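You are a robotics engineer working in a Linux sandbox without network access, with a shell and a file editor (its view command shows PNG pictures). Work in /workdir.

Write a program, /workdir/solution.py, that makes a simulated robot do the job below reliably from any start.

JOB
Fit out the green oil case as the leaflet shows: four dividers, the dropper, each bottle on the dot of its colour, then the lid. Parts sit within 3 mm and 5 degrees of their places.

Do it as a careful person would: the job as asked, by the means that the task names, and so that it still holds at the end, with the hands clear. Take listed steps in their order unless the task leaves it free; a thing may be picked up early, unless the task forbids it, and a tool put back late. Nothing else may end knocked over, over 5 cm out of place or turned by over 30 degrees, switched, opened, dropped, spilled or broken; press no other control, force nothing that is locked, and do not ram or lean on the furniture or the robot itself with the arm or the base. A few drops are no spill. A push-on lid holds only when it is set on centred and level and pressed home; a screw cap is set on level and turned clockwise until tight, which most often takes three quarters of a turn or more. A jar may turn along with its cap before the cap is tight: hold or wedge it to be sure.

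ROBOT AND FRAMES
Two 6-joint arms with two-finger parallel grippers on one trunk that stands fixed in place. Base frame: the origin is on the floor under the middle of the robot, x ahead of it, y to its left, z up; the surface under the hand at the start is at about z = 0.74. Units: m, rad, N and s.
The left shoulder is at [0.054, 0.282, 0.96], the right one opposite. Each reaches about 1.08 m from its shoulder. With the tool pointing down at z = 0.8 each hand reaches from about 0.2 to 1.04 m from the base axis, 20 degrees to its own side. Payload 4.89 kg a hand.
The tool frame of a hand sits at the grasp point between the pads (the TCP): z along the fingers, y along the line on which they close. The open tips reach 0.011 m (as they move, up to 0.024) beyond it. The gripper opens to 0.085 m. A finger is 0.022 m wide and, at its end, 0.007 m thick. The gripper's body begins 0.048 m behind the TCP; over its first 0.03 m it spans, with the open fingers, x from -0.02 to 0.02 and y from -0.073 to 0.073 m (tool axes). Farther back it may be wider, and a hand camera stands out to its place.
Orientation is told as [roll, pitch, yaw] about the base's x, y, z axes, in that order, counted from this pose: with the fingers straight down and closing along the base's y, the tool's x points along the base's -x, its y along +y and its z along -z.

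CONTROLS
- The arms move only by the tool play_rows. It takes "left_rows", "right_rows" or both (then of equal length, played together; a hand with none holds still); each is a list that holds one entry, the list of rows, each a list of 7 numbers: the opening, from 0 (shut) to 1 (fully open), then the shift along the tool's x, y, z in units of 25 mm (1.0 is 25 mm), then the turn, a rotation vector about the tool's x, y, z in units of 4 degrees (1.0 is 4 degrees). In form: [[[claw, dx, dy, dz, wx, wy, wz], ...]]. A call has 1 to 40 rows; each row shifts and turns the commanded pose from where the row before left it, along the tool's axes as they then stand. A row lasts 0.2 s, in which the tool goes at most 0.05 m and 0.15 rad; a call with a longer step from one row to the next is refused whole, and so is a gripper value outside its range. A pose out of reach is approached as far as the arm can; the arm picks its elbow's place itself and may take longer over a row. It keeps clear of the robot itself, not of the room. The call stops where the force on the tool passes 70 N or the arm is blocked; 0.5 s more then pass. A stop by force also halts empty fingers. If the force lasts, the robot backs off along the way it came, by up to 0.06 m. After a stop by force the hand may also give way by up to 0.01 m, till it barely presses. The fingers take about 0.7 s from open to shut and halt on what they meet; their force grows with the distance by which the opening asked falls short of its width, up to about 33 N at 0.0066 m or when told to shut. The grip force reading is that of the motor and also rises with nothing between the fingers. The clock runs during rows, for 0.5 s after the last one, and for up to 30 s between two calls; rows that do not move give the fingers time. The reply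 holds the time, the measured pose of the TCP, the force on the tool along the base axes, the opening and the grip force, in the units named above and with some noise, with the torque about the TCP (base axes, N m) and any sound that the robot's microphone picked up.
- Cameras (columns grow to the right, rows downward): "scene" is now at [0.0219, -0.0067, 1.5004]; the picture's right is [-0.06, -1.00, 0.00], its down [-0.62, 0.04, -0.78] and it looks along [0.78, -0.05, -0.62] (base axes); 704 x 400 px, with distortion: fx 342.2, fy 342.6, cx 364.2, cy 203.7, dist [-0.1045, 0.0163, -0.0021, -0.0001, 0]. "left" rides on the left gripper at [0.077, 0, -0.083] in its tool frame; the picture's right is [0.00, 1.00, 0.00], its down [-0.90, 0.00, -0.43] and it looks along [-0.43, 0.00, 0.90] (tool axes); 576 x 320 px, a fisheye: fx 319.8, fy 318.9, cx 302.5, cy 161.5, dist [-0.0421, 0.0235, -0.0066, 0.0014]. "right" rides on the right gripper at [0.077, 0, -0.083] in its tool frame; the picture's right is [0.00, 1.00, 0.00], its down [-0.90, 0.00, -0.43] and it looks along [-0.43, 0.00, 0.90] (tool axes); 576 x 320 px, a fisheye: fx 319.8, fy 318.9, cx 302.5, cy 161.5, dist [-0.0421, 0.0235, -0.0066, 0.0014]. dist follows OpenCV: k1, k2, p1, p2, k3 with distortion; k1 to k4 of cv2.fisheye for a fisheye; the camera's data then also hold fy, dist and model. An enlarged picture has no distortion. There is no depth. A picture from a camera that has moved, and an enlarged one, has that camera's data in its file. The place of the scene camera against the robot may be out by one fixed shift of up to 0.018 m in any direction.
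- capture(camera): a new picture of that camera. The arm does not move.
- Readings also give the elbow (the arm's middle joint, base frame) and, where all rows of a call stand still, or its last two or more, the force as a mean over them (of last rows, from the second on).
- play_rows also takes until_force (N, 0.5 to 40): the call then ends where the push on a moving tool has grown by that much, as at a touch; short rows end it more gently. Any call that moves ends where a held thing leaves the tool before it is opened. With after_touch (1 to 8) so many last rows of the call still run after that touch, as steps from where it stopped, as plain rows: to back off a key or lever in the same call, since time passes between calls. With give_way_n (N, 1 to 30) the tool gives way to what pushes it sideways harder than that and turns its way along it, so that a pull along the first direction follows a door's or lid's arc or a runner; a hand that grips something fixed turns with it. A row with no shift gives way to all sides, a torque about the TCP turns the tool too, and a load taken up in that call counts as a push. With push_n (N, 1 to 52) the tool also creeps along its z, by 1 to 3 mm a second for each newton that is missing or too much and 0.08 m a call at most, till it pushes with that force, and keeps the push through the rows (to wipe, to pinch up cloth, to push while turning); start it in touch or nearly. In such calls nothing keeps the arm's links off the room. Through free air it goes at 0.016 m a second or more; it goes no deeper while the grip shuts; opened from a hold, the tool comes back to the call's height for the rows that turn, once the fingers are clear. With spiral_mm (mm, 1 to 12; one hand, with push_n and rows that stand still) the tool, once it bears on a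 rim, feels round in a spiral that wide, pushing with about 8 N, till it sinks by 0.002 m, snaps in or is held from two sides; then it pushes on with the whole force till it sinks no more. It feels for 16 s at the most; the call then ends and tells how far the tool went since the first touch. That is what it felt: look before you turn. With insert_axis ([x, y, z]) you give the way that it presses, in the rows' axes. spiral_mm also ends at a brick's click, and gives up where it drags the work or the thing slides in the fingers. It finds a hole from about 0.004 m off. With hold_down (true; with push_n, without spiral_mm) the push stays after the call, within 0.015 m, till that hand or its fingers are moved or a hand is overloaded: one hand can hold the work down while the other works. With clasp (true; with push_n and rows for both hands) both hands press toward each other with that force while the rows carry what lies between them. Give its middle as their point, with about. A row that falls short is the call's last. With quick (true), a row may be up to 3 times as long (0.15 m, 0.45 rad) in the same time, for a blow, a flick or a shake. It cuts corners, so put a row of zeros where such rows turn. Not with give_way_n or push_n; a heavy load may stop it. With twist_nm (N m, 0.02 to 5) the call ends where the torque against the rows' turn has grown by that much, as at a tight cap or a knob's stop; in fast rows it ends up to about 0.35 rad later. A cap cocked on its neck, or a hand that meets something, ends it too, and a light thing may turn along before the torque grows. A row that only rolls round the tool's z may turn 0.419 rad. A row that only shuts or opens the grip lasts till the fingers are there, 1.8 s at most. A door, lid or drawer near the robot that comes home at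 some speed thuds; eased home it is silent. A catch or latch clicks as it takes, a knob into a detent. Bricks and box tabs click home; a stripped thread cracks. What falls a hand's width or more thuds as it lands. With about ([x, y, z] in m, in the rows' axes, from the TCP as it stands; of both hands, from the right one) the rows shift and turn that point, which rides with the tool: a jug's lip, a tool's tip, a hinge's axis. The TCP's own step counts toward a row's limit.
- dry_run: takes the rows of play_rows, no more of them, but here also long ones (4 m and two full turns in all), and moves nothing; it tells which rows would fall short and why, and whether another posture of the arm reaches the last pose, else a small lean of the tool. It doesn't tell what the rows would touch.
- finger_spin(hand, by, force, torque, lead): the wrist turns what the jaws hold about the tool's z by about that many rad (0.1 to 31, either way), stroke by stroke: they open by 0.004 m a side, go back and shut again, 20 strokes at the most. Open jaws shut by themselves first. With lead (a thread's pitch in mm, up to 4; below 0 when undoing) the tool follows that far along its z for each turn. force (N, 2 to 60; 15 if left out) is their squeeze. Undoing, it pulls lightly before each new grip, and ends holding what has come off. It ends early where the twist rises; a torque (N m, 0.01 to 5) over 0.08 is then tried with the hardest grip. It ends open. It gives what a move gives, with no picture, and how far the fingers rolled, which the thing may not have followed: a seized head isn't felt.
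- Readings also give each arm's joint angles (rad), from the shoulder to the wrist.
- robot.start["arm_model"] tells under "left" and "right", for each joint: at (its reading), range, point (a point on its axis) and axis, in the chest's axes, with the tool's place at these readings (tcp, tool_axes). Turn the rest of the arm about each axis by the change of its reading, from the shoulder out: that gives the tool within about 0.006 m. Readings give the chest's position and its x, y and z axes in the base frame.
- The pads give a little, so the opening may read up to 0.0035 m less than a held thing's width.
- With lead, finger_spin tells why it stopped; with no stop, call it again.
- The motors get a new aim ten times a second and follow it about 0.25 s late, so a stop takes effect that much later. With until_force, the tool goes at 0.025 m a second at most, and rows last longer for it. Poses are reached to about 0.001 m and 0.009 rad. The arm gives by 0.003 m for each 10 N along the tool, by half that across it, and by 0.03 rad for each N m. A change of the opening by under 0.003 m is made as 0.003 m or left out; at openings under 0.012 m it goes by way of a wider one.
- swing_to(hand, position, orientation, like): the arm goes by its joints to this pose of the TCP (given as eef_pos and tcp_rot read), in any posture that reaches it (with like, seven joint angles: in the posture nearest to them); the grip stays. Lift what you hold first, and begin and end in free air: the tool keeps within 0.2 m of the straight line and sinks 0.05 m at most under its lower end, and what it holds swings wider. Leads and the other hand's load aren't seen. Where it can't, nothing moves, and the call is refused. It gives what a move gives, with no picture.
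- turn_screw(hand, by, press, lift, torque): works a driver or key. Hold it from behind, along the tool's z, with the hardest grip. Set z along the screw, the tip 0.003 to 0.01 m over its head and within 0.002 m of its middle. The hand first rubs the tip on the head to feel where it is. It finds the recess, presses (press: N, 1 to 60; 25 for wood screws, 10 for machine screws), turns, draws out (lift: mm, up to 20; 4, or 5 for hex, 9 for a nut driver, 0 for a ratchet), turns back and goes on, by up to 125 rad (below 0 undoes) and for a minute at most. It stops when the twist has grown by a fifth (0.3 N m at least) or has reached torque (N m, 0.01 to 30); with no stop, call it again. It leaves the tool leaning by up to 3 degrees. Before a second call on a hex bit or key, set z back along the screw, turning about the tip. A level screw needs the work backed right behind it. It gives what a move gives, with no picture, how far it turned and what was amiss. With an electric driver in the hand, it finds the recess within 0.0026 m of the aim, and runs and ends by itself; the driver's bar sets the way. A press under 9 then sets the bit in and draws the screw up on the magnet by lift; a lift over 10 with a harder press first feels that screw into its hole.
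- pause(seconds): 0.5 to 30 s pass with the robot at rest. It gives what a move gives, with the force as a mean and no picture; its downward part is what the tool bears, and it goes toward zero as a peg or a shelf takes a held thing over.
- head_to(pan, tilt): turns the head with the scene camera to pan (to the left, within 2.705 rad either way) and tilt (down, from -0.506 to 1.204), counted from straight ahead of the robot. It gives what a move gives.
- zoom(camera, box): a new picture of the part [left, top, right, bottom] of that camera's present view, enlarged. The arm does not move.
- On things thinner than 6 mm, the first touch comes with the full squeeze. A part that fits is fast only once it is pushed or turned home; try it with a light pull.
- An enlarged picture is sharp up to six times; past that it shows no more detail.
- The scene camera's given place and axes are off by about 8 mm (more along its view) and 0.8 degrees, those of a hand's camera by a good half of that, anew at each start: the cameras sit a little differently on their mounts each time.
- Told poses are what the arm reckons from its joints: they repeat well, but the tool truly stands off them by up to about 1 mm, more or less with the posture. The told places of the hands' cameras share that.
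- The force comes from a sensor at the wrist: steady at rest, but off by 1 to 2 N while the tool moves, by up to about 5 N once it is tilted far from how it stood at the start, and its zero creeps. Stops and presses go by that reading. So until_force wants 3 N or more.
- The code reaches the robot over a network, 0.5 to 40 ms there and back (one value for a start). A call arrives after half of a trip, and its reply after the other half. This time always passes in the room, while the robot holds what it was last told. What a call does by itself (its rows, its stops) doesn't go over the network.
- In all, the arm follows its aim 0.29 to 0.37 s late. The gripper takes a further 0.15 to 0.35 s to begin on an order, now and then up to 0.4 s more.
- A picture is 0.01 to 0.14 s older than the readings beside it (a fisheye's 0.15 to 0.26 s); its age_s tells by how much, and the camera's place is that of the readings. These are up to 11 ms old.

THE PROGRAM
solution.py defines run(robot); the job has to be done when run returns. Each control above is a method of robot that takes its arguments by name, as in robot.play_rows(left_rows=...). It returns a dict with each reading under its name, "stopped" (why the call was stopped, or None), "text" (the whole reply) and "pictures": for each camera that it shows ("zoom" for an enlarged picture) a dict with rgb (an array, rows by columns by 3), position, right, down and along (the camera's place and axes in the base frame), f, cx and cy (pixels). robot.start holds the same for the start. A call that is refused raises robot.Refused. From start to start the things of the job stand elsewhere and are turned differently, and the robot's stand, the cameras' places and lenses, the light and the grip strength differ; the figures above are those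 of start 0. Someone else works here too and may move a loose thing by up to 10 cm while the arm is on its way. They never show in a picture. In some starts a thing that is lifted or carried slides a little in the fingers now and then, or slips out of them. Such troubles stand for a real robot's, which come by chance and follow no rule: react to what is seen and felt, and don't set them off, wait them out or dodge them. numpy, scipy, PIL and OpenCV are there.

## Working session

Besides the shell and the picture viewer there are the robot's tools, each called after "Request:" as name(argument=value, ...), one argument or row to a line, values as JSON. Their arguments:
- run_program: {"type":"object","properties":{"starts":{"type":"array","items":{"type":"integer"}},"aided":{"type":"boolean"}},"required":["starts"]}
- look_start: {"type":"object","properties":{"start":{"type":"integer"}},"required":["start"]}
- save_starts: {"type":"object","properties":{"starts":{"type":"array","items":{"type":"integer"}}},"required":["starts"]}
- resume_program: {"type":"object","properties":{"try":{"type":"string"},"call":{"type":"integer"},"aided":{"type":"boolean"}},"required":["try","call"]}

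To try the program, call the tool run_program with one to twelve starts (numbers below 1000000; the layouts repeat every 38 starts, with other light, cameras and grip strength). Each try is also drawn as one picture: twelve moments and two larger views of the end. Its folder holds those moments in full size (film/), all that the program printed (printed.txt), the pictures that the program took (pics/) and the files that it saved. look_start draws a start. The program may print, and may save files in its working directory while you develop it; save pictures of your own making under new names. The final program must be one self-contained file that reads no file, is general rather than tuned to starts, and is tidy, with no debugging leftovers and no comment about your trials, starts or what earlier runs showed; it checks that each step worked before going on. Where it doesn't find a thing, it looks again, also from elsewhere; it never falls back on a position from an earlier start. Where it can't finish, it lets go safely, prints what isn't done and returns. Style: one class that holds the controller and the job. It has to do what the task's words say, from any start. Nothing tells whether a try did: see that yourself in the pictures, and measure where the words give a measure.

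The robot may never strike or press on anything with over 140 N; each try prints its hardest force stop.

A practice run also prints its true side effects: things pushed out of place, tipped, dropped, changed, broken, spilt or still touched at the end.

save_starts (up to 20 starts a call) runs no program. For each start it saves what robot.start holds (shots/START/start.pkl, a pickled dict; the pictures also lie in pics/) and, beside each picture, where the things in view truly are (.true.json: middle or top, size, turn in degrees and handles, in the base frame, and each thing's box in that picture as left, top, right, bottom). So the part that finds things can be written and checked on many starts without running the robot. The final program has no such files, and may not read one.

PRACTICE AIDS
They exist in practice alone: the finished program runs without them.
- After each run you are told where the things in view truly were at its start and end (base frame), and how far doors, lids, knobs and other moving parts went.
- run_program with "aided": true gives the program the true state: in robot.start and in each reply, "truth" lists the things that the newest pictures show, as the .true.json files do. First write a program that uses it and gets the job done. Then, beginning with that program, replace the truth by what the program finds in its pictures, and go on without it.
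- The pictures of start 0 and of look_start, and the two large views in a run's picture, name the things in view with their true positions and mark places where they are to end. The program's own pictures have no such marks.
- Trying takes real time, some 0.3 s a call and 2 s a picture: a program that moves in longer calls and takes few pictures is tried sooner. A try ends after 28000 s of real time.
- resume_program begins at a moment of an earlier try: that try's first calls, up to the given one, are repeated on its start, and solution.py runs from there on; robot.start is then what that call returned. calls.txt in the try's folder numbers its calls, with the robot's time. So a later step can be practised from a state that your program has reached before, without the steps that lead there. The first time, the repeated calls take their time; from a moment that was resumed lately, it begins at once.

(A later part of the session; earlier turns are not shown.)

```bash
cd /workdir; cat dev/src/d1_things.py dev/src/d2_arm.py dev/src/e_ctl.py
```

```text
# ---------------------------------------------------------------- ways to take hold

def grip(point, lean, depth, width, cost, spin=0, side=0, roll=0, grope=0):
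    """A tool pose in a thing's frame, with a point of the thing `depth` mm behind the fingertips.

    The hand goes on by `grope` mm from there, unless it touches the ground first.
    """
    R = turn(X * roll * DEG) @ turn(Z * spin * DEG) @ turn(Y * lean * DEG) @ DOWN
    back = np.array([side * MM, 0, fingertip(width * MM) - depth * MM])
    return SimpleNamespace(tool=frame(np.array(point) * MM - R @ back, R), width=width * MM, cost=cost, grope=grope * MM)


def side_grips(height, leans, bite, width, cost):
    """Grips on a round thing in which the pads reach no more than `bite` mm past its axis."""
    out = []
    for lean in np.outer(leans, (1, -1)).ravel():
        c, s = np.cos(lean * DEG), np.sin(lean * DEG)
        depth = max(3, (bite - 11 * abs(c)) / abs(s))
        side = np.sign(c * s) * max(0, 11 - (bite - depth * abs(s)) / max(abs(c), 0.01)) * (depth == 3)
        out.append(grip((0, 0, height), lean, depth, width, cost + 4 * (lean > 0), side=side))
    return out


def bottle_grips():
    cap = [grip((0, 0, z), lean, 4, 20, cost + 4 * (lean > 0)) for z, cost in ((19, 0), (23, 10)) for lean in (0, -15, 15)]
    cap += side_grips(19, (30, 37, 45, 53, 60), 9.5, 20, 0) + side_grips(21, (30, 45, 60), 7, 20, 20)
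    cap += side_grips(21, (75, 90, 105, 120), 7, 20, 15)
    return cap + side_grips(-8, (45, 60, 75, 90, 105, 120, 135, 150), 8, 25, 5)


def dropper_grips():
    collar = side_grips(8, (90, 75, 105), 5, 16, 0) + side_grips(8, (60, 120, 45, 135, 35, 145), 5.3, 16, 15)
    return collar + [g for z in (22, 34) for g in side_grips(z, (90, 70, 110, 50, 130), 4, 12.6, z)]


def divider_grips():
    return [grip((0, 0, 5), lean, 3, 3, 0) for lean in (0, -15, 15, -30, 30)]


def fallen_divider_grips(pose):
    """From straight above and near an end: the pads then hold it by its edges, or set it upright."""
    roll = np.arctan2(-pose[2, 1], pose[2, 2])
    width, height = np.array([[30, 3], [3, 30]]) @ np.abs([np.sin(roll), np.cos(roll)])
    return [grip((x, 0, 0), 0, height / 2 - gap, width, 10 * gap, spin, roll=roll / DEG, grope=gap + 2)
            for x in (43, -43) for spin in (0, 180) for gap in (2.5, 5, 8)]


def case_grips():
    """On the partition or on one of the walls."""
    walls = [((56, 0, 29), 90, 0), ((-56, 0, 35), 90, 25), ((12, 62, 35), 0, 30), ((12, -62, 35), 0, 30)]
    return [grip(point, lean, 3, 7, cost, spin + flip)
            for point, spin, cost in walls for flip in (0, 180) for lean in (0, -15, 15, -30, 30)]


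def lid_grips():
    return [grip((0, 0, 57), lean, 5, 22, lean ** 2 / 25, spin) for spin in range(0, 180, 30) for lean in (0, -15, 15, -30, 30, -45, 45)]


def new_thing(name, parts, grain, freedom, tilts=(0,), grips=(), seat=None, turns=1, swing=180):
    """A thing on the table.

    It rests at one of the `tilts`, is searched for in steps of `freedom` (mm, degrees), looks
    the same after each of so many `turns` about its z, and has its `seat` in the case's frame.
    """
    model = shape(parts, grain, turns > 2)
    return SimpleNamespace(name=name, kind=name.split()[-1], model=model, tilts=tilts, swing=swing, grips=grips, seat=seat,
                           freedom=np.array(freedom) * np.repeat((MM, DEG), 3), flat=not any(freedom[3:5]),
                           symmetry=frame(R=turn(Z * np.arange(turns)[:, None] * 2 * np.pi / turns)),
                           middle=(model.corners.min(0) + model.corners.max(0)) / 2, size=norm(np.ptp(model.corners, axis=0)) / 2,
                           pose=None, info=None, found=False, in_case=None, tries=0, lost=0, mirages=[])


def leaflet_steps():
    """The parts that go into the case, step by step; within a step their order is free."""
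    def divider(material, at, spin):
        return new_thing(f"{material} divider", divider_parts(material), 1.5, (10, 10, 4, 2, 2, 10), (0, 90), divider_grips(),
                         frame(np.array([*at, 21]) * MM, turn(Z * spin * DEG)), 2)

    bottles = [new_thing(f"{colour} bottle", bottle_parts(colour), 2, (7, 7, 5, 15, 15, 25), (0, 90, 50),
                         bottle_grips(), frame(np.array([*at, 36]) * MM), 24) for colour, at in DOTS.items()]
    dropper = new_thing("dropper", dropper_parts(), 1.5, (7, 7, 4, 5, 5, 20), (90,), dropper_grips(),
                        frame(np.array([69.4, 0, 46]) * MM, turn(-X * 90 * DEG)), 24)
    lid = new_thing("lid", lid_parts(), 3, (25, 25, 4, 3, 3, 20), (0,), lid_grips(), frame(np.array([12, 0, 29.5]) * MM), 2)
    return [[divider("pale", (0, y), 0) for y in (20, -20)], [divider("dark", (x, 0), 90) for x in (18, -18)],
            [dropper], bottles[:3], bottles[3:6], bottles[6:], [lid]]


def stand_in(thing, pose):
    return SimpleNamespace(model=thing.model, pose=pose)


def righted(in_hand):
    """A divider's pose in the fingers once the pads have turned it parallel to them."""
    face = in_hand[:3, 1] * np.sign(in_hand[1, 1])
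    return frame(in_hand[:3, 3] * (1, 0, 1), turn(unit(np.cross(face, Y)) * angle(face, Y)) @ in_hand[:3, :3])


def laid(thing, spot, R):
    """The pose in which a thing, turned by R, rests with its middle over a spot."""
    return frame(spot - np.r_[R[:2] @ thing.middle, (thing.model.corners @ R[2]).min()], R)


def deviation(thing, pose, goal):
    """How far a pose is from a goal, in metres and radians, the thing's symmetry aside."""
    if thing.model.round:
        return norm(pose[:3, 3] - goal[:3, 3]), angle(pose[:3, 2], goal[:3, 2])
    return norm(pose[:3, 3] - goal[:3, 3]), norm(rotvec(inv(goal @ thing.symmetry) @ pose), axis=1).min()


# ---------------------------------------------------------------- the arms

HANDS = ("left", "right")
OTHER = {"left": "right", "right": "left"}
OPEN = 0.0853
UPPER, FORE, SIDE, WRIST, HAND = 0.425, 0.392, 0.134, 0.1, 0.242
SHOULDER = {"left": np.array([0.06, 0.42, 0.96]), "right": np.array([0.06, -0.42, 0.96])}
INWARD = {"left": -1, "right": 1}


def joints(hand, T):
    """Pan, shoulder, elbow, tool pitch, tool roll and spin for tool poses; NaN out of reach."""
    wrist = T[..., :3, 3] - HAND * T[..., :3, 2] - SHOULDER[hand]
    out = np.maximum(norm(wrist[..., :2], axis=-1), SIDE)
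    pan = np.arctan2(wrist[..., 1], wrist[..., 0]) - np.arcsin(INWARD[hand] * SIDE / out)
    R = turn(-Z * pan[..., None]) @ T[..., :3, :3]
    pitch = np.arctan2(-R[..., 0, 2], -R[..., 2, 2])
    roll = np.arcsin(np.clip(R[..., 1, 2], -1, 1))
    ahead = np.sqrt(out ** 2 - SIDE ** 2) - WRIST * np.cos(pitch)
    above = wrist[..., 2] + WRIST * np.sin(pitch)
    bend = (ahead ** 2 + above ** 2 - UPPER ** 2 - FORE ** 2) / (2 * UPPER * FORE)
    elbow = np.arccos(np.where(abs(bend) <= 1, bend, np.nan))
    shoulder = np.arctan2(ahead, above) - np.arctan2(FORE * np.sin(elbow), UPPER + FORE * np.cos(elbow))
    rest = (turn(Y * pitch[..., None]) @ turn(X * roll[..., None]) @ DOWN).swapaxes(-1, -2) @ R
    return np.stack([pan, shoulder, elbow, pitch, roll, np.arctan2(rest[..., 1, 0], rest[..., 0, 0])], -1)


def skeleton(hand, q):
    """The tool's pose at these joints, and the places of the elbow and the three wrist joints."""
    pan, shoulder, elbow, pitch, roll, spin = np.moveaxis(q[..., None], -2, 0)
    plane = turn(Z * pan)
    ahead, aside = plane[..., 0], plane[..., 1] * INWARD[hand] * SIDE
    bend = SHOULDER[hand] + UPPER * (ahead * np.sin(shoulder) + Z * np.cos(shoulder))
    first = bend + FORE * (ahead * np.sin(shoulder + elbow) + Z * np.cos(shoulder + elbow))
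    last = first + aside + WRIST * (ahead * np.cos(pitch) - Z * np.sin(pitch))
    R = plane @ turn(Y * pitch) @ turn(X * roll) @ DOWN @ turn(Z * spin)
    return frame(last + HAND * R[..., 2], R), np.stack([bend, first, first + aside, last], -2)


def reachable(q):
    return (q[..., 2] > 0.1) & (q[..., 2] < 2.6) & (abs(q[..., 5]) < 2.88) & (abs(q[..., 3:5]) < 1.1).all(-1)


def arm_solids(hand, tool):
    """Rough solids round the arm's links, in the base frame."""
    bend, first, second, last = skeleton(hand, np.nan_to_num(joints(hand, tool)))[1] / MM
    aside = second - first
    ball = drum((-60, 35), (0, 68), (60, 35), sides=8)
    links = ((SHOULDER[hand] / MM + aside, bend + aside), (bend + aside, bend), (bend, first), (first, second), (second, last))
    return [solid(np.vstack([a + ball, b + ball])) for a, b in links]


@lru_cache(maxsize=None)
def gripper_points(width_mm):
    """Points over the gripper's surface, stood off from it more the farther they are from the tips."""
    rng, out = np.random.default_rng(0), []
    steps = [(11, 4), (22, 8), (9, 4)] + [(3, 0), (5, 0.5), (8, 2)] * 2
    for corners, (spacing, margin) in zip(gripper_parts(width_mm * MM), steps):
        body = solid(corners)
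        points, normals = skin(body, spacing * MM, rng)
        lines = np.array(list(creases(body, spacing * MM)))
        out += [points + normals * margin * MM, lines[:, 0] + unit(lines[:, 2] + lines[:, 3]) * margin * MM, body.corners]
    return np.vstack(out).astype(np.float32)


# ---------------------------------------------------------------- the relief of the table

CELL, CORNER, EXTENT = 1.5 * MM, np.array([0.3, -0.9]), (670, 1200)


def relief(things):
    """The height above the table of the highest of these things, over a grid."""
    heights = np.zeros(EXTENT, np.float32)
    for thing in things:
        for body in thing.model.solids:
            corners = (carry(thing.pose, body.corners)[:, :2] - CORNER) / CELL
            i0, j0 = np.clip(corners.min(0).astype(int), 0, EXTENT)
            i1, j1 = np.clip(corners.max(0).astype(int) + 2, 0, EXTENT)
            cells = np.mgrid[i0:i1, j0:j1].reshape(2, -1).T
            feet = carry(inv(thing.pose), np.c_[CORNER + cells * CELL, np.full(len(cells), TABLE)])
            enter, leave = pierce(body, feet, thing.pose[2:3, :3], 0.0)
            patch = heights[i0:i1, j0:j1]
            np.maximum(patch, np.where(enter < leave, leave, 0).reshape(patch.shape), out=patch)
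    return heights


def widened(heights, margin):
    size = 2 * round(margin / CELL) + 1
    return cv2.dilate(heights, cv2.getStructuringElement(cv2.MORPH_ELLIPSE, (size, size)))


def headroom(maps, poses, points):
    """For each relief and pose, the least height of the points above the relief."""
    out = np.zeros((len(maps), len(poses)))
    for k in range(0, len(poses), 200):
        T = poses[k:k + 200].astype(np.float32)
        x, y, z = (T[:, :3, :3] @ points.T + T[:, :3, 3:]).transpose(1, 0, 2)
        i, j = (np.clip(((v - float(v0)) / CELL + 0.5).astype(np.int32), 0, n - 1) for v, v0, n in zip((x, y), CORNER, EXTENT))
        for row, heights in zip(out, maps):
            row[k:k + 200] = (z - heights.take(i * EXTENT[1] + j)).min(1) - TABLE
    return out


GROUND = ([solid(box((0, 2000), (-1000, 1000), (-50, 0)))], frame(Z * TABLE), 0.7 * MM)
# The inside of the case, where colours are lost in the shade.
SHADE = [solid(box((-52.8, 79.8), (-61.8, 61.8), (0, 35)))]
HOUSING = [solid(box((37, 97), (-14, 14), (-78, -118)))]
HOVER = 0.08
# Clearances from roomy to tight: mm beside and under the gripper, mm of spare opening, and cost.
CLEARANCES = ((6, 2.3, 18, 0), (4.5, 2.3, 13, 10), (3, 2.3, 10, 25), (1.5, 1.5, 7, 70), (0, 0.7, 5, 200))


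class Trouble(Exception):
    """A step did not work out and may be tried again."""


class CaseFitter:
    """The controller of the two arms and the job itself."""

    def __init__(self, robot):
        self.robot = robot
        self.state = robot.start
        self.rng = np.random.default_rng(0)
        self.densities = material_densities(0)
        self.likely = likely_cells(self.densities)
        self.likely_in_shade = self.likely | likely_cells(material_densities(1.4))
        self.lens = dict(robot.start["pictures"])
        self.mount = {hand: inv(self.tool(hand)) @ told_pose(self.lens[hand]) for hand in HANDS}
        self.correction = {camera: np.eye(4) for camera in self.lens}
        self.cast = {camera: np.ones(3) for camera in self.lens}
        self.aim = {hand: self.tool(hand) for hand in HANDS}
        self.opening = {hand: OPEN for hand in HANDS}
        self.held = {hand: None for hand in HANDS}
        self.trouble = None
        self.case = new_thing("case", case_parts(), 3, (20, 20, 0, 0, 0, 12), grips=case_grips())
        self.leaflet = new_thing("leaflet", leaflet_parts(), 5, (30, 40, 0, 0, 0, 5), swing=15)
        self.tray = new_thing("tray", tray_parts(), 5, (40, 40, 0, 0, 0, 15), swing=45)
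        self.rack = new_thing("rack", rack_parts(), 5, (40, 40, 0, 0, 0, 15), swing=45)
        self.steps = leaflet_steps()
        self.parts = sum(self.steps, [])
        self.dividers, self.dropper, self.bottles, self.lid = self.parts[:4], self.parts[4], self.parts[5:-1], self.parts[-1]
        self.things = [self.leaflet, self.case, self.tray, self.rack] + self.parts

    # ------------------------------------------------------------ moving

    def tool(self, hand):
        R = Rotation.from_euler("xyz", self.state[hand + "_tcp_rot"]).as_matrix() @ DOWN
        return frame(self.state[hand + "_eef_pos"], R)

    def width(self, hand):
        return self.state[hand + "_width"]

    def is_at(self, hand, pose, slack):
        """Whether the tool is within `slack` mm of a pose, and within half as many degrees."""
        off = inv(self.tool(hand)) @ pose
        return norm(off[:3, 3]) < slack * MM and norm(rotvec(off)) < slack / 2 * DEG

    def play(self, hand, poses, rest=2, **guards):
        """Leads the tool through poses, one row each; tells why it was stopped, if it was."""
        steps = [inv(a) @ b for a, b in zip([self.aim[hand], *poses], poses)]
        rows = [[*(step[:3, 3] / 0.025), *(rotvec(step) / (4 * DEG))] for step in steps] + [[0] * 6] * rest
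        rows = np.c_[np.full(len(rows), min(1, self.opening[hand] / OPEN)), rows].tolist()
        for k in range(0, len(rows), 40):
            try:
                self.state = self.robot.play_rows(**{hand + "_rows": [rows[k:k + 40]]}, **guards)
            except self.robot.Refused as refusal:
                self.aim[hand] = self.tool(hand)
                raise Trouble(f"a move was refused ({refusal})") from refusal
            if self.state["stopped"]:
                break
        self.aim[hand] = poses[-1] if poses else self.aim[hand]
        if self.state["stopped"] or not self.is_at(hand, self.aim[hand], 3):
            self.aim[hand] = self.tool(hand)
        thing = self.held[hand]
        if thing is not None:
            self.note(thing, self.tool(hand) @ thing.in_hand)
            if self.width(hand) < min(thing.gripped / 2, 5 * MM):
                self.held[hand], thing.found = None, False
                thing.lost += 1
                raise Trouble(f"the {thing.name} slipped out of the fingers")
        return self.state["stopped"]

    def slide(self, hand, goal, step=0.03, **options):
        """Moves the tool along a straight line."""
        start = self.aim[hand]
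        way = np.r_[goal[:3, 3] - start[:3, 3], rotvec(goal @ inv(start))]
        count = int(max(norm(way[:3]) / step, norm(way[3:]) / 0.12)) + 1
        return self.play(hand, [nudged(start, way * (k + 1) / count) for k in range(count)], **options)

    def align(self, hand, goal):
        """Brings the tool onto a pose as closely as the arm's steps allow."""
        for attempt in range(3):
            if self.is_at(hand, goal, 0.5 + 0.3 * attempt):
                return
            if attempt:
                self.aim[hand] = self.tool(hand)
            if self.slide(hand, goal, 0.02):
                raise Trouble("the hand was stopped on its way")

    def travel(self, hand, goal):
        """Swings the arm to a pose, lifted on the way as high as it takes to clear everything."""
        self.make_room(hand)
        start, end = joints(hand, self.tool(hand)), joints(hand, goal)
        if np.isnan(start[2]):
            start = joints(hand, nudged(self.tool(hand), np.r_[-3 * MM * X, 0, 0, 0]))
        if np.isnan([start, end]).any():
            raise Trouble("a pose is out of reach")
        heights = [widened(self.relief(self.held[hand]), 0.015)]
        points = self.bulk(hand)
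        share = np.linspace(0, 1, 40)[:, None]
        way = start + (end - start) * share
        lift = np.zeros(len(way))
        for _ in range(40):
            poses, links = skeleton(hand, way - lift[:, None] * np.eye(6)[1])
            low = np.minimum(headroom(heights, poses, points)[0], self.wrist_room(heights[0], links)) < 0.015
            if not low.any():
                break
            lift += 0.015 * low
        lift = np.max(lift[None] - 0.5 * abs(share - share.T), 1)
        way = np.vstack([start, way - lift[:, None] * np.eye(6)[1], end])
        poses = skeleton(hand, way)[0]
        effort = np.maximum(norm(np.diff(poses[:, :3, 3], axis=0), axis=1) / 0.042,
                            norm(rotvec(inv(poses[:-1]) @ poses[1:]), axis=1) / 0.125)
        effort = np.r_[0, np.cumsum(effort + 1e-9)]
        stops = np.linspace(0, effort[-1], int(effort[-1]) + 2)[1:]
        if self.play(hand, list(skeleton(hand, np.array([np.interp(stops, effort, q) for q in way.T]).T)[0])):
            raise Trouble("the arm was stopped on its way")

    def bulk(self, hand):
        """Points on the gripper and on what it holds, in the tool's frame."""
        points = [gripper_points(round(max(self.width(hand), self.opening[hand]) / MM))[::2]]
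        thing = self.held[hand]
        if thing is not None:
            points += [carry(thing.in_hand, p) for p in (thing.model.corners, thing.model.points[:600])]
        return np.vstack(points).astype(np.float32)

    @staticmethod
    def wrist_room(heights, links):
        """How far the wrist's housings stay above a relief."""
        ball = (drum((-66, 0), (-58, 32), (-35, 56), (0, 66), sides=12) * MM).astype(np.float32)
        return headroom([heights], frame(links[:, 1:].reshape(-1, 3)), ball).reshape(-1, 3).min(1)

    def relief(self, *without):
        return relief([thing for thing in self.things if thing.found and all(thing is not other for other in without)])

    def make_room(self, hand):
        """Parks the other arm before this one goes out over the table."""
        other = OTHER[hand]
        if self.held[other] is None and self.tool(other)[0, 3] > 0.4 > self.tool(hand)[0, 3]:
            self.park(other)

    def park(self, hand):
        self.travel(hand, frame((0.36, -0.38 * INWARD[hand], 1.0), DOWN))

    def set_fingers(self, hand, opening):
        self.opening[hand] = min(opening, OPEN)
        self.play(hand, [], rest=4)

    # ------------------------------------------------------------ seeing

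    def camera_pose(self, camera):
        return told_pose(self.lens[camera]) if camera == "scene" else self.tool(camera) @ self.mount[camera]

    def look(self, camera, points):
        """An enlarged picture of the part of a camera's view that holds these points."""
        lens = self.lens[camera]
        x, y, z = carry(inv(self.camera_pose(camera)), points).T
        off = np.arctan2(np.hypot(x, y), z)
        if camera == "scene":
            off = np.tan(off) * (1 + lens["dist"][0] * np.tan(off) ** 2 + lens["dist"][1] * np.tan(off) ** 4)
        pixels = unit(np.c_[x, y]) * off[:, None] * lens["f"] + (lens["cx"], lens["cy"])
        size = np.array(lens["rgb"].shape[1::-1])
        low, high = np.clip(pixels.min(0) - 10, 0, size), np.clip(pixels.max(0) + 10, 0, size)
        span = np.clip(high - low, (110, 66), (400, 320) if camera == "scene" else (310, 310))
        low = np.clip((low + high - span) / 2, 0, size - span)
        picture = self.robot.zoom(camera=camera, box=np.r_[low, low + span].round().tolist())["pictures"]["zoom"]
        return self.view_of(camera, picture)

    def look_at(self, things, *cameras):
        points = np.vstack([carry(thing.pose, thing.model.corners) for thing in things])
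        return [self.look(camera, points) for camera in cameras]

    def view_of(self, camera, picture):
        white = table_colour(picture["rgb"], self.cast[camera])
        self.cast[camera] = 0.7 * self.cast[camera] + 0.3 * white / white.mean()
        view = SimpleNamespace(camera=camera, image=(picture["rgb"] / white).astype(np.float32), f=picture["f"],
                               centre=np.array([picture["cx"], picture["cy"]]), told=told_pose(picture), blockers=[],
                               carrier=np.eye(4) if camera == "scene" else self.tool(camera))
        self.correct(view)
        for hand in HANDS:
            solids = [solid(corners) for corners in gripper_parts(self.width(hand))]
            view.blockers.append((solids[3:] + (solids[:2] + HOUSING) * (hand != camera), self.tool(hand), 0.8 * MM))
            if self.held[hand] is not None:
                view.blockers.append((self.held[hand].model.solids, self.held[hand].pose, MM))
            if hand != camera:
                view.blockers.append((arm_solids(hand, self.tool(hand)), np.eye(4), 0.0))
        read_colours(view, self.densities, self.likely)
        return view

    def correct(self, view):
        view.pose = view.carrier @ self.correction[view.camera] @ inv(view.carrier) @ view.told

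    def peer(self, hand, point, distance, yaw=0.0, slant=25.0, aside=0.0):
        """Puts a hand's camera where it looks at a point, as near to the asked way as the arm can.

        The yaw counts from the arm's direction; `aside` shifts the camera across its line of sight.
        """
        ahead = np.arctan2(*(point - SHOULDER[hand])[1::-1])
        yaws, leans, backs = np.array(list(product((0, -15, 15, -30, 30), np.arange(0, 46, 5), (1, 1.15, 1.3, 1.6)))).T
        R = turn(Z * ahead) @ turn(-Y * leans[:, None] * DEG) @ turn(Z * (yaw + yaws[:, None]) * DEG)
        R = R @ turn(-Y * (slant - 25) * DEG) @ DOWN
        eye = np.c_[np.full(len(R), aside), np.zeros(len(R)), distance * backs]
        poses = frame(point - np.einsum("nij,nj->ni", R, carry(self.mount[hand], eye)), R)
        q = joints(hand, poses)
        clear = headroom([widened(self.relief(self.held[hand]), 0.02)], poses, self.bulk(hand))[0] > 0.03
        cost = np.where(reachable(q) & (q[:, 2] > 0.3) & clear, abs(yaws) / 2 + leans + 70 * backs, np.inf)
        if np.isinf(cost.min()):
            return False
        self.travel(hand, poses[cost.argmin()])
        return True
```

```bash
cd /workdir; cat dev/src/f1_see.py dev/src/f2_plan.py
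```

```text
    def views_of(self, hand, point, radius, yaws, slant=22.0):
        """Pictures of a spot on the table from several sides."""
        return [self.look(hand, ring(point, radius)) for yaw in yaws if self.peer(hand, point, 0.1 + 1.2 * radius, yaw, slant)]

    def table_views(self):
        """The whole table through the scene camera, with both arms out of the way."""
        for hand in HANDS:
            if self.tool(hand)[0, 3] > 0.4:
                self.park(hand)
        tiles = [box(xs, ys, (740, 790)) for xs in ((480, 790), (780, 1130)) for ys in ((-20, 560), (-560, 20))]
        return [self.look("scene", tile * MM) for tile in tiles]

    def overviews(self, hand):
        """One half of the table through that side's hand camera."""
        spots = ((0.93, 0.2, 20), (0.95, 0.4, -20), (0.7, 0.38, -10), (0.7, 0.15, 10))
        return [view for x, y, yaw in spots
                for view in self.views_of(hand, np.array([x, -y * INWARD[hand], TABLE + 0.02]), 0.22, [yaw * INWARD[hand]], 15)]

    # ------------------------------------------------------------ finding things

    def note(self, thing, pose):
        """Records where a thing is; what sits in the case goes along with it."""
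        thing.pose, thing.found = pose, True
        for part in self.parts if thing is self.case else ():
            if part.in_case is not None:
                part.pose = pose @ part.in_case

    def others(self, thing):
        """The other known things that rest on the table."""
        return [other for other in self.things if other.found and all(other is not t for t in (thing, *self.held.values()))]

    def neighbours(self, thing, gap):
        """The things near this one that are not seated in the case."""
        return [other for other in self.others(thing) if other.in_case is None
                and norm(other.pose[:2, 3] - thing.pose[:2, 3]) < gap + thing.size + other.size]

    def measure(self, thing, guess, trust, views, reach, lit=False, start=None):
        """Fits a thing's model to the views and tells whether edges and colours bear the fit out.

        With `lit` the colours have to be those of the open table, not of the shade of the case or the hand.
        """
        blockers, filled = [GROUND], False
        for other in self.others(thing):
            rides = thing is self.case and other.in_case is not None
            pose, filled = guess @ other.in_case if rides else other.pose, filled or rides
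            if norm(pose[:3, 3] - guess[:3, 3]) < 0.05 + other.size + thing.size:
                blockers.append((other.model.solids, pose, 0.7 * MM))
        fit = fit_edges(thing.model, guess, trust, views, blockers, reach, start)
        if filled or (thing is not self.case and self.case.found):
            blockers.append((SHADE, fit.pose if filled else self.case.pose, 0.0))
        fit.colour = agreement(thing.model, fit.pose, views, blockers, self.likely if lit else self.likely_in_shade)
        fit.good = fit.count >= 25 and fit.support > 0.4 and fit.colour > 0.5 and fit.support * fit.colour > 0.28
        fit.merit = fit.support * fit.colour * fit.count ** 0.25
        return fit

    def track(self, thing, views):
        """Refines a thing's pose, if it is still where it was."""
        drift = belief((2, 2, 0.1), (0.05, 0.05, 1)) if thing.flat else belief((2, 2, 0.5), (1, 1, 2))
        fit = self.measure(thing, thing.pose, inv(inv(thing.info) + inv(drift)), views, 5 * MM)
        if fit.good:
            thing.info = fit.info
            self.note(thing, fit.pose)
        return fit

    def best_fit(self, thing, views, guesses=()):
        """Looks for a thing all over these views, and at some guessed poses."""
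        cells = [unexplained(thing.model, view, self.others(thing)) for view in views]
        ways = [(tilt, (0,) if thing.flat else (0, 8, 8, 16), thing.freedom) for tilt in thing.tilts]
        if thing.lost and not thing.flat:
            tumbling = np.maximum(thing.freedom, np.repeat((6 * MM, 14 * DEG), 3))
            ways += [(tilt, (0, 8, 8, 16, 39), tumbling) for tilt in ((15,) if thing is self.lid else (25, 60, 90, 130))]
        likeliest = []
        for tilt, bases, freedom in ways:
            poses = seeds(thing.model, tilt, thing.swing, bases, views, cells, self.rng, 2000)
            if len(poses):
                likeliest += zip(*climb(thing.model, poses, freedom, views, cells, self.rng))
        likeliest.sort(key=lambda pair: -pair[1])
        fits = [self.loose_fit(thing, pose, views) for pose in guesses]
        for rank, (pose, score) in enumerate(likeliest[:10]):
            if not any(fit.good for fit in fits) or (rank < 3 + len(ways) and score > 0.6 * likeliest[0][1]):
                fits.append(self.loose_fit(thing, pose, views))
        if fits and thing.size > 0.1:
            pose, middle = max(fits, key=lambda fit: fit.merit).pose, frame(thing.middle)
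            fits += [self.loose_fit(thing, pose @ middle @ frame(R=turn(Z * k * np.pi / 2)) @ inv(middle), views) for k in range(4)]
        return max((fit for fit in fits if fit.good), key=lambda fit: fit.merit, default=None)

    def loose_fit(self, thing, guess, views):
        """A fit from a rough guess; it only counts where the thing can really be."""
        reach = (5 + 50 * thing.size) * MM
        if thing.flat:
            fit = self.measure(thing, levelled(guess), belief((15, 15, 0.5), (0.2, 0.2, 5)), views, reach, True)
        else:
            lit = not self.case.found or norm((guess[:3, 3] - carry(self.case.pose, self.case.middle))[:2]) > 0.085
            fit = self.measure(thing, guess, belief((8, 8, 4), 8), views, reach, lit)
            corners = carry(fit.pose, thing.model.corners)
            on_mat = np.any([(abs(carry(inv(mat.pose), corners) - mat.middle)[:, :2] < 0.11).all(1)
                             for mat in (self.tray, self.rack) if mat.found], 0)
            fit.good &= (corners[:, 2] - 8 * MM * on_mat).min() > TABLE - 5 * MM
            fit.pose = raised(fit.pose, max(0, TABLE - corners[:, 2].min()))
        taken = [other.pose for other in self.others(thing) if not other.flat] + thing.mirages
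        fit.merit *= 0.5 ** sum(norm(pose[:3, 3] - fit.pose[:3, 3]) < 0.012 for pose in taken)
        fit.good &= in_work_area(fit.pose)
        fit.good &= thing is self.leaflet or any(in_picture(view, project(view, carry(fit.pose, thing.middle))[0]) for view in views)
        return fit

    def search(self, thing, views, guesses=(), support=0.0):
        """Finds a thing afresh in these views, or marks it as lost."""
        fit = self.best_fit(thing, views, guesses)
        thing.found = fit is not None and fit.support > support
        if thing.found:
            thing.info = fit.info
            self.note(thing, fit.pose)
        return thing.found

    def find(self, thing):
        """Looks for a thing that is not where it was: first round that place, then everywhere."""
        thing.lost += 1
        seats = [self.case.pose @ thing.seat] if thing.seat is not None and self.case.found else []
        if thing.pose is not None and not any(pose is thing.pose for pose in thing.mirages[1:]):
            spot = np.r_[thing.pose[:2, 3], TABLE + 0.02]
            if self.search(thing, self.views_of(self.nearest_hand(spot), spot, 0.12 + thing.size, (-30, 30), 15), seats, 0.55):
                return
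        views = self.table_views()
        if self.search(thing, views, seats, 0.6) and not thing.mirages[1:]:
            return
        if not self.search(thing, views + self.overviews("left") + self.overviews("right"), seats):
            raise Trouble(f"the {thing.name} is nowhere to be seen")

    def nearest_hand(self, point):
        """The hand to look at a point with: one that holds something, else the nearer, favouring one that is out."""
        return min(HANDS, key=lambda hand: norm(point - SHOULDER[hand]) - 0.08 * (self.tool(hand)[0, 3] > 0.4)
                   - (self.held[hand] is not None))

    def inspect(self, thing):
        """Measures a thing and its neighbours from close by."""
        for _ in range(3):
            if not thing.found:
                self.find(thing)
            spot, yaw = carry(thing.pose, thing.middle), self.rng.uniform(-10, 10) * min(thing.tries, 3)
            views = self.views_of(self.nearest_hand(spot), spot, 0.05 + thing.size, (yaw - 35, yaw + 35))
            if not self.search(thing, views, [thing.pose], max(0.6 - 0.02 * len(thing.mirages), 0.48)):
                thing.mirages.append(thing.pose)
                continue
            near = self.neighbours(thing, 0.03)
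            fits = [self.track(other, views) for other in near]
            for other, fit in zip(near, fits):
                if other.grips and fit.count > 100 and not fit.good and not self.search(other, views, support=0.6):
                    self.find(other)
            if norm(carry(thing.pose, thing.middle) - spot) < 0.03:
                thing.mirages.clear()
                return
        raise Trouble(f"the {thing.name} could not be measured")

    def calibrate_hand(self, hand):
        """Finds out how a hand's camera sits, from views of the case from all sides."""
        side, case = INWARD[hand], self.case
        for _ in range(3):
            if not case.found:
                self.find(case)
            middle, views = carry(case.pose, case.middle), []
            for distance, yaw, slant, aside in ((0.36, 0, 25, 0), (0.24, -60 * side, 20, 0), (0.24, 0, 25, 0.09),
                                                (0.24, 0, 25, -0.09), (0.24, 70 * side, 20, 0)):
                if self.peer(hand, middle, distance, yaw, slant, aside):
                    views.append(self.look(hand, ring(middle, 0.5 * distance)))
            poses = [climb(case.model, case.pose[None], case.freedom + 6 * MM * np.eye(6)[2], [view],
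                           [unexplained(case.model, view, [])], self.rng)[0][0] for view in views]
            fits = [self.measure(case, pose, belief(8, (1, 1, 3)), [view], 8 * MM) for pose, view in zip(poses, views)]
            for _ in range(3):
                sightings = [(view, fit.marks[0], levelled(case.pose)) for view, fit in zip(views, fits) if fit.good]
                if len(sightings) < 3:
                    break
                self.correction[hand], step = camera_error(sightings, belief((40, 40, 0.05), (0.03, 0.03, 5)))
                case.pose, case.info = nudged(levelled(case.pose), step), belief(0.5, 0.2)
                for view in views:
                    self.correct(view)
                fits = [self.measure(case, case.pose, belief(2, 0.4), [view], 4 * MM) for view in views]
            else:
                if all(fit.good and deviation(case, fit.pose, case.pose)[0] < 1.5 * MM for fit in fits):
                    return views
            self.correction[hand], case.found = np.eye(4), False
        raise Trouble(f"the {hand} camera could not be calibrated")

    def calibrate_scene(self, views):
        """Finds out how the scene camera sits: first by the case, then by all that the hands have measured."""
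        for things in ([self.case], [thing for thing in self.others(None) if thing.flat]):
            sightings = []
            for thing in things:
                fit = (self.best_fit(thing, views) if len(things) == 1
                       else self.measure(thing, thing.pose, belief(6, 0.5), views, 8 * MM))
                if fit and fit.good:
                    sightings += [(view, marks, levelled(thing.pose)) for view, marks in zip(views, fit.marks) if marks]
            if sightings:
                self.correction["scene"], _ = camera_error(sightings, belief(0.01, 0.01))
            for view in views:
                self.correct(view)

    def tie_scene(self, view):
        """Shifts the scene camera so that it shows the case just where a hand's camera has seen it."""
        fit = self.measure(self.case, self.case.pose, belief((3, 3, 0.1), 0.1), [view], 4 * MM)
        if fit.good:
            self.correction["scene"] = frame(self.case.pose[:3, 3] - fit.pose[:3, 3]) @ self.correction["scene"]
            self.correct(view)

    def survey(self):
        """Calibrates the cameras and finds every thing on the table."""
        for hand in HANDS:
            self.park(hand)
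        self.state = self.robot.head_to(pan=0, tilt=0.7)
        self.lens["scene"] = self.robot.capture(camera="scene")["pictures"]["scene"]
        views = [self.look("scene", box((650, 1100), (-300, 300), (740, 800)) * MM)]
        for thing in (self.leaflet, self.case):
            if not self.search(thing, views):
                self.search(thing, self.table_views())
        left, right = (self.calibrate_hand(hand)[:1] + self.overviews(hand) for hand in HANDS)
        views = left + right
        for thing, side in ((self.leaflet, views), (self.lid, left), (self.tray, right)):
            if not self.search(thing, side, [thing.pose] * thing.found):
                self.search(thing, views)
        scene = self.table_views()
        self.calibrate_scene(scene)
        filled = self.best_fit(new_thing("rack", rack_parts(True), 4, (30, 30, 0, 0, 0, 12), swing=45), left + scene)
        for thing, slot in zip([self.rack] + self.dividers, [np.eye(4)] + SLOTS) if filled else ():
            thing.pose, thing.info, thing.found = filled.pose @ slot, belief(1, 0.5), True
        for thing in sorted(self.bottles, key=lambda bottle: "white" in bottle.name):
            self.search(thing, views + scene)
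        self.search(self.dropper, views + scene, [self.tray.pose @ saddle for saddle in SADDLES if self.tray.found])
        return True

    # ------------------------------------------------------------ planning

    def surroundings(self, *without):
        """The relief of everything but these things, widened for each grade of clearance."""
        heights = self.relief(*without)
        return [widened(heights, side * MM) for side, *_ in CLEARANCES]

    def options(self, hand, thing, pose, grips, around, gap=1.0, stay=False):
        """For each grip on a thing at a pose: the cost, tool pose and opening of the best way to do it.

        `gap` scales the spare opening; letting go needs less of it than taking hold.
        With `stay` the hand would rather not turn from how it stands.
        """
        tools = pose @ thing.symmetry @ np.array([g.tool for g in grips])[:, None]
        q = joints(hand, tools)
        untried = reachable(q) & reachable(joints(hand, raised(tools, HOVER)))
        untried[untried] = self.wrist_room(around[0], skeleton(hand, q[untried])[1]) > 0.01
        widths = np.array([g.width for g in grips])
        cost, opening = np.full(untried.shape, np.inf), np.zeros(untried.shape)
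        own = relief([stand_in(thing, pose)]) if untried.any() else None
        for heights, (_, under, spare, price) in zip(around, CLEARANCES):
            for width in np.unique(widths[untried.any(1)]):
                wide = max(width + max(gap * spare, 5) * MM, 13 * MM)
                todo = untried & (widths == width)[:, None]
                room = headroom([heights, own], tools[todo], gripper_points(round(wide / MM)))
                todo[todo] = (room[0] > under * MM) & (room[1] > 0)
                cost[todo], opening[todo], untried[todo] = price, wide, False
        strain = (0.25 * angle(tools[..., :3, 2], -Z) / DEG + 4 * abs(q[..., 5]) + 100 * np.maximum(abs(q[..., 5]) - 2.6, 0)
                  + 15 * abs(q[..., 0]) + 60 * np.maximum(0.6 - q[..., 2], 0) + 100 * np.maximum(abs(q[..., 3:5]).max(-1) - 0.95, 0))
        cost += np.nan_to_num(strain) + stay * 100 * (angle(tools[..., :3, 1], self.tool(hand)[:3, 1]) > 7 * DEG)
        return [SimpleNamespace(hand=hand, cost=cost[k, s], tool=tools[k, s], opening=opening[k, s], grip=grips[k])
                for k, s in enumerate(cost.argmin(1))]

    def best_move(self, thing, pose, goal, around, takes=None):
        """The cheapest way to take a thing at one pose and leave it at another with one grip."""
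        best = SimpleNamespace(cost=np.inf)
        for hand in HANDS:
            ways = takes[hand] if takes else self.options(hand, thing, pose, thing.grips, around)
            ways = [way for way in ways if way.cost < np.inf]
            for take, leave in zip(ways, self.options(hand, thing, goal, [way.grip for way in ways], around, 0.5) if ways else ()):
                cost = take.cost + leave.cost + take.grip.cost
                if cost < best.cost:
                    best = SimpleNamespace(cost=cost, take=take, goal=goal)
        return best

    def way_down(self, hand, pose, around, stay=False):
        """The way to leave the held thing at a pose, with the grip that the hand has on it."""
        thing = self.held[hand]
        hold = SimpleNamespace(tool=inv(thing.in_hand), width=thing.gripped)
        return self.options(hand, thing, pose, [hold], around, 0.5, stay)[0]

    def free_spot(self, thing, wish, margin):
        """The place nearest to a wished one where the table is bare for a thing and a margin round it."""
        bare = (self.relief(thing) == 0).astype(np.uint8)
        lack = thing.size - cv2.distanceTransform(bare, cv2.DIST_L2, 5)[::6, ::6].ravel() * CELL
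        spots = CORNER + np.mgrid[:EXTENT[0]:6, :EXTENT[1]:6].reshape(2, -1).T * CELL
        cost = norm(spots - wish, axis=1) + 8 * np.maximum(lack + margin, 0) + 50 * np.maximum(lack, 0)
        cost[(abs(spots - (0.75, 0)) > (0.17, 0.45)).any(1)] = np.inf
        return np.r_[spots[cost.argmin()], TABLE]

    def resting_poses(self, thing):
        """Ways to lay a thing down at a free place in front, where either end is easy to reach."""
        turns = [turn(Z * yaw) for yaw in np.arange(12) * 30 * DEG]
        if thing is self.dropper:
            turns = [R @ turn(X * 94 * DEG) for R in turns]
        elif thing.model.round:
            turns = [R @ turn(X * 90 * DEG) for R in turns] + [np.eye(3)]
        wishes = np.array([(0.64, 0.24), (0.64, -0.24)]) + self.rng.normal(0, 0.02, 2)
        spots = [self.free_spot(thing, wish, 0.06 if thing.size < 0.1 else 0.02) for wish in wishes]
        return [laid(thing, spot, R) for spot in spots for R in turns]

    def plan(self, thing, *without):
        """The next move that brings a part toward its seat: straight there, or by way of a free place."""
        around, seat = self.surroundings(thing, *without), self.case.pose @ thing.seat
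        takes = {hand: self.options(hand, thing, thing.pose, thing.grips, around) for hand in HANDS}
        best = self.best_move(thing, thing.pose, seat, around, takes)
        best.goal = None
        for pose in self.resting_poses(thing) if best.cost > 200 else ():
            move = self.best_move(thing, thing.pose, pose, around, takes)
            if move.cost + 100 < best.cost:
                move.cost += 60 + self.best_move(thing, pose, seat, around).cost
                best = min(best, move, key=lambda m: m.cost)
        for hand in HANDS if thing.kind == "divider" and thing.pose[2, 2] < 0.95 else ():
            for way in self.options(hand, thing, thing.pose, fallen_divider_grips(thing.pose), around, 1.3):
                best = min(best, SimpleNamespace(cost=way.cost + way.grip.cost + 50, take=way, goal=None), key=lambda m: m.cost)
        return best

    def plan_aside(self, thing):
        """The cheapest move that takes a thing to a free place."""
        around = self.surroundings(thing)
        takes = {hand: self.options(hand, thing, thing.pose, thing.grips, around) for hand in HANDS}
        return min((self.best_move(thing, thing.pose, pose, around, takes) for pose in self.resting_poses(thing)),
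                   key=lambda move: move.cost)

    def obstacle(self, thing, cost):
        """A loose neighbour that should make way for a part, or None if that would not help."""
        near = [other for other in self.neighbours(thing, 0.06) if other.seat is not None]
        move = self.plan(thing, *near) if near else None
        if move is None or not move.cost + 150 < cost:
            return None
        room = headroom([widened(relief([other]), 6 * MM) for other in near], move.take.tool[None],
                        gripper_points(round(move.take.opening / MM)))[:, 0]
        return next((near[k] for k in np.argsort(room) if room[k] < 2 * MM and self.plan_aside(near[k]).cost < min(cost, 400)), None)

    def pushes(self, hand, thing, around, spread):
        """Ways to set the shut fingers low beside a thing and run them into it, each with its likely outcome.

        They are drawn at random, within `spread` of the direction to the arm's shoulder.
        """
        own, hull, count = relief([thing]), gripper_points(0)[::2], 20000
        course, heading, lean, spin, gap = self.rng.uniform((-spread, -0.4, 0, -3, 0.1), (spread, 0.4, 1.1, 3, 0.6), (count, 5)).T[..., None]
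        ahead = np.arctan2(*(thing.pose[:3, 3] - SHOULDER[hand])[1::-1])
        ways, R = turn(Z * (ahead + course)) @ (-0.055 * X), turn(Z * (ahead + heading)) @ turn(-Y * lean) @ turn(Z * spin) @ DOWN
        spots = carry(thing.pose, self.rng.choice(thing.model.corners, (count, 2)).mean(1)) * (1, 1, 0) + TABLE * Z
        tools = frame(spots - gap * ways - R[..., 2] * fingertip(0), R)
        some = np.flatnonzero(reachable(joints(hand, tools)) & reachable(joints(hand, frame(ways) @ tools)))[:1000]
        paths = np.array([frame(ways[some] * share) @ tools[some] for share in (0, 0.2, 0.4, 0.6, 0.8, 1)])
        room = [headroom([own], paths[0], hull)[0]] + [headroom([around[2]], poses, hull)[0] for poses in paths]
        paths = raised(paths, MM - np.min(room, 0)[:, None])
        bite = -np.min([headroom([own], poses, hull[hull[:, 2] > 0.005])[0] for poses in paths], 0)
        q = joints(hand, paths[0])
        bite *= reachable(q) & reachable(joints(hand, raised(paths[0], 0.04)))
        bite *= self.wrist_room(around[0], skeleton(hand, np.nan_to_num(q))[1]) > 0.01
        for i in np.argsort(-np.minimum(bite, 8 * MM))[:min(20, np.sum(bite > 1.5 * MM))]:
            k, tool = some[i], paths[0, i]
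            step, inertia = ways[k] * (1 - gap[k]) * min(1, bite[i] / (8 * MM)), thing.size ** 2 / 3
            arm = np.cross(spots[k] - thing.pose[:3, 3], unit(step))[2]
            yield SimpleNamespace(hand=hand, tool=tool, way=ways[k],
                                  outcome=nudged(thing.pose, np.r_[step * inertia, 0, 0, arm * norm(step)] / (inertia + arm ** 2)))

    def plan_push(self, thing):
        """The push that most likely lets a thing be gripped, or else brings it toward the front."""
        around, body = self.surroundings(thing), thing.model.points[:400]
        sunk = min(headroom(around[-1:], thing.pose[None], body)[0, 0], 0) - MM

        def cost(push):
            takes = [way.cost + way.grip.cost for way in self.options(push.hand, thing, push.outcome, thing.grips, around)]
            blocked = headroom(around[-1:], push.outcome[None], body)[0, 0] < sunk
            return min(*takes, 400) + 400 * blocked + 3000 * norm(push.outcome[:2, 3] - (0.62, 0))

        spreads = (0.7,) if thing.pose[0, 3] > 1.03 else (0.7, np.pi)
        push = min((push for hand, spread in product(HANDS, spreads) for push in self.pushes(hand, thing, around, spread)),
                   key=cost, default=None)
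        if push is None:
            raise Trouble(f"there is no way to take the {thing.name}")
        return push
```

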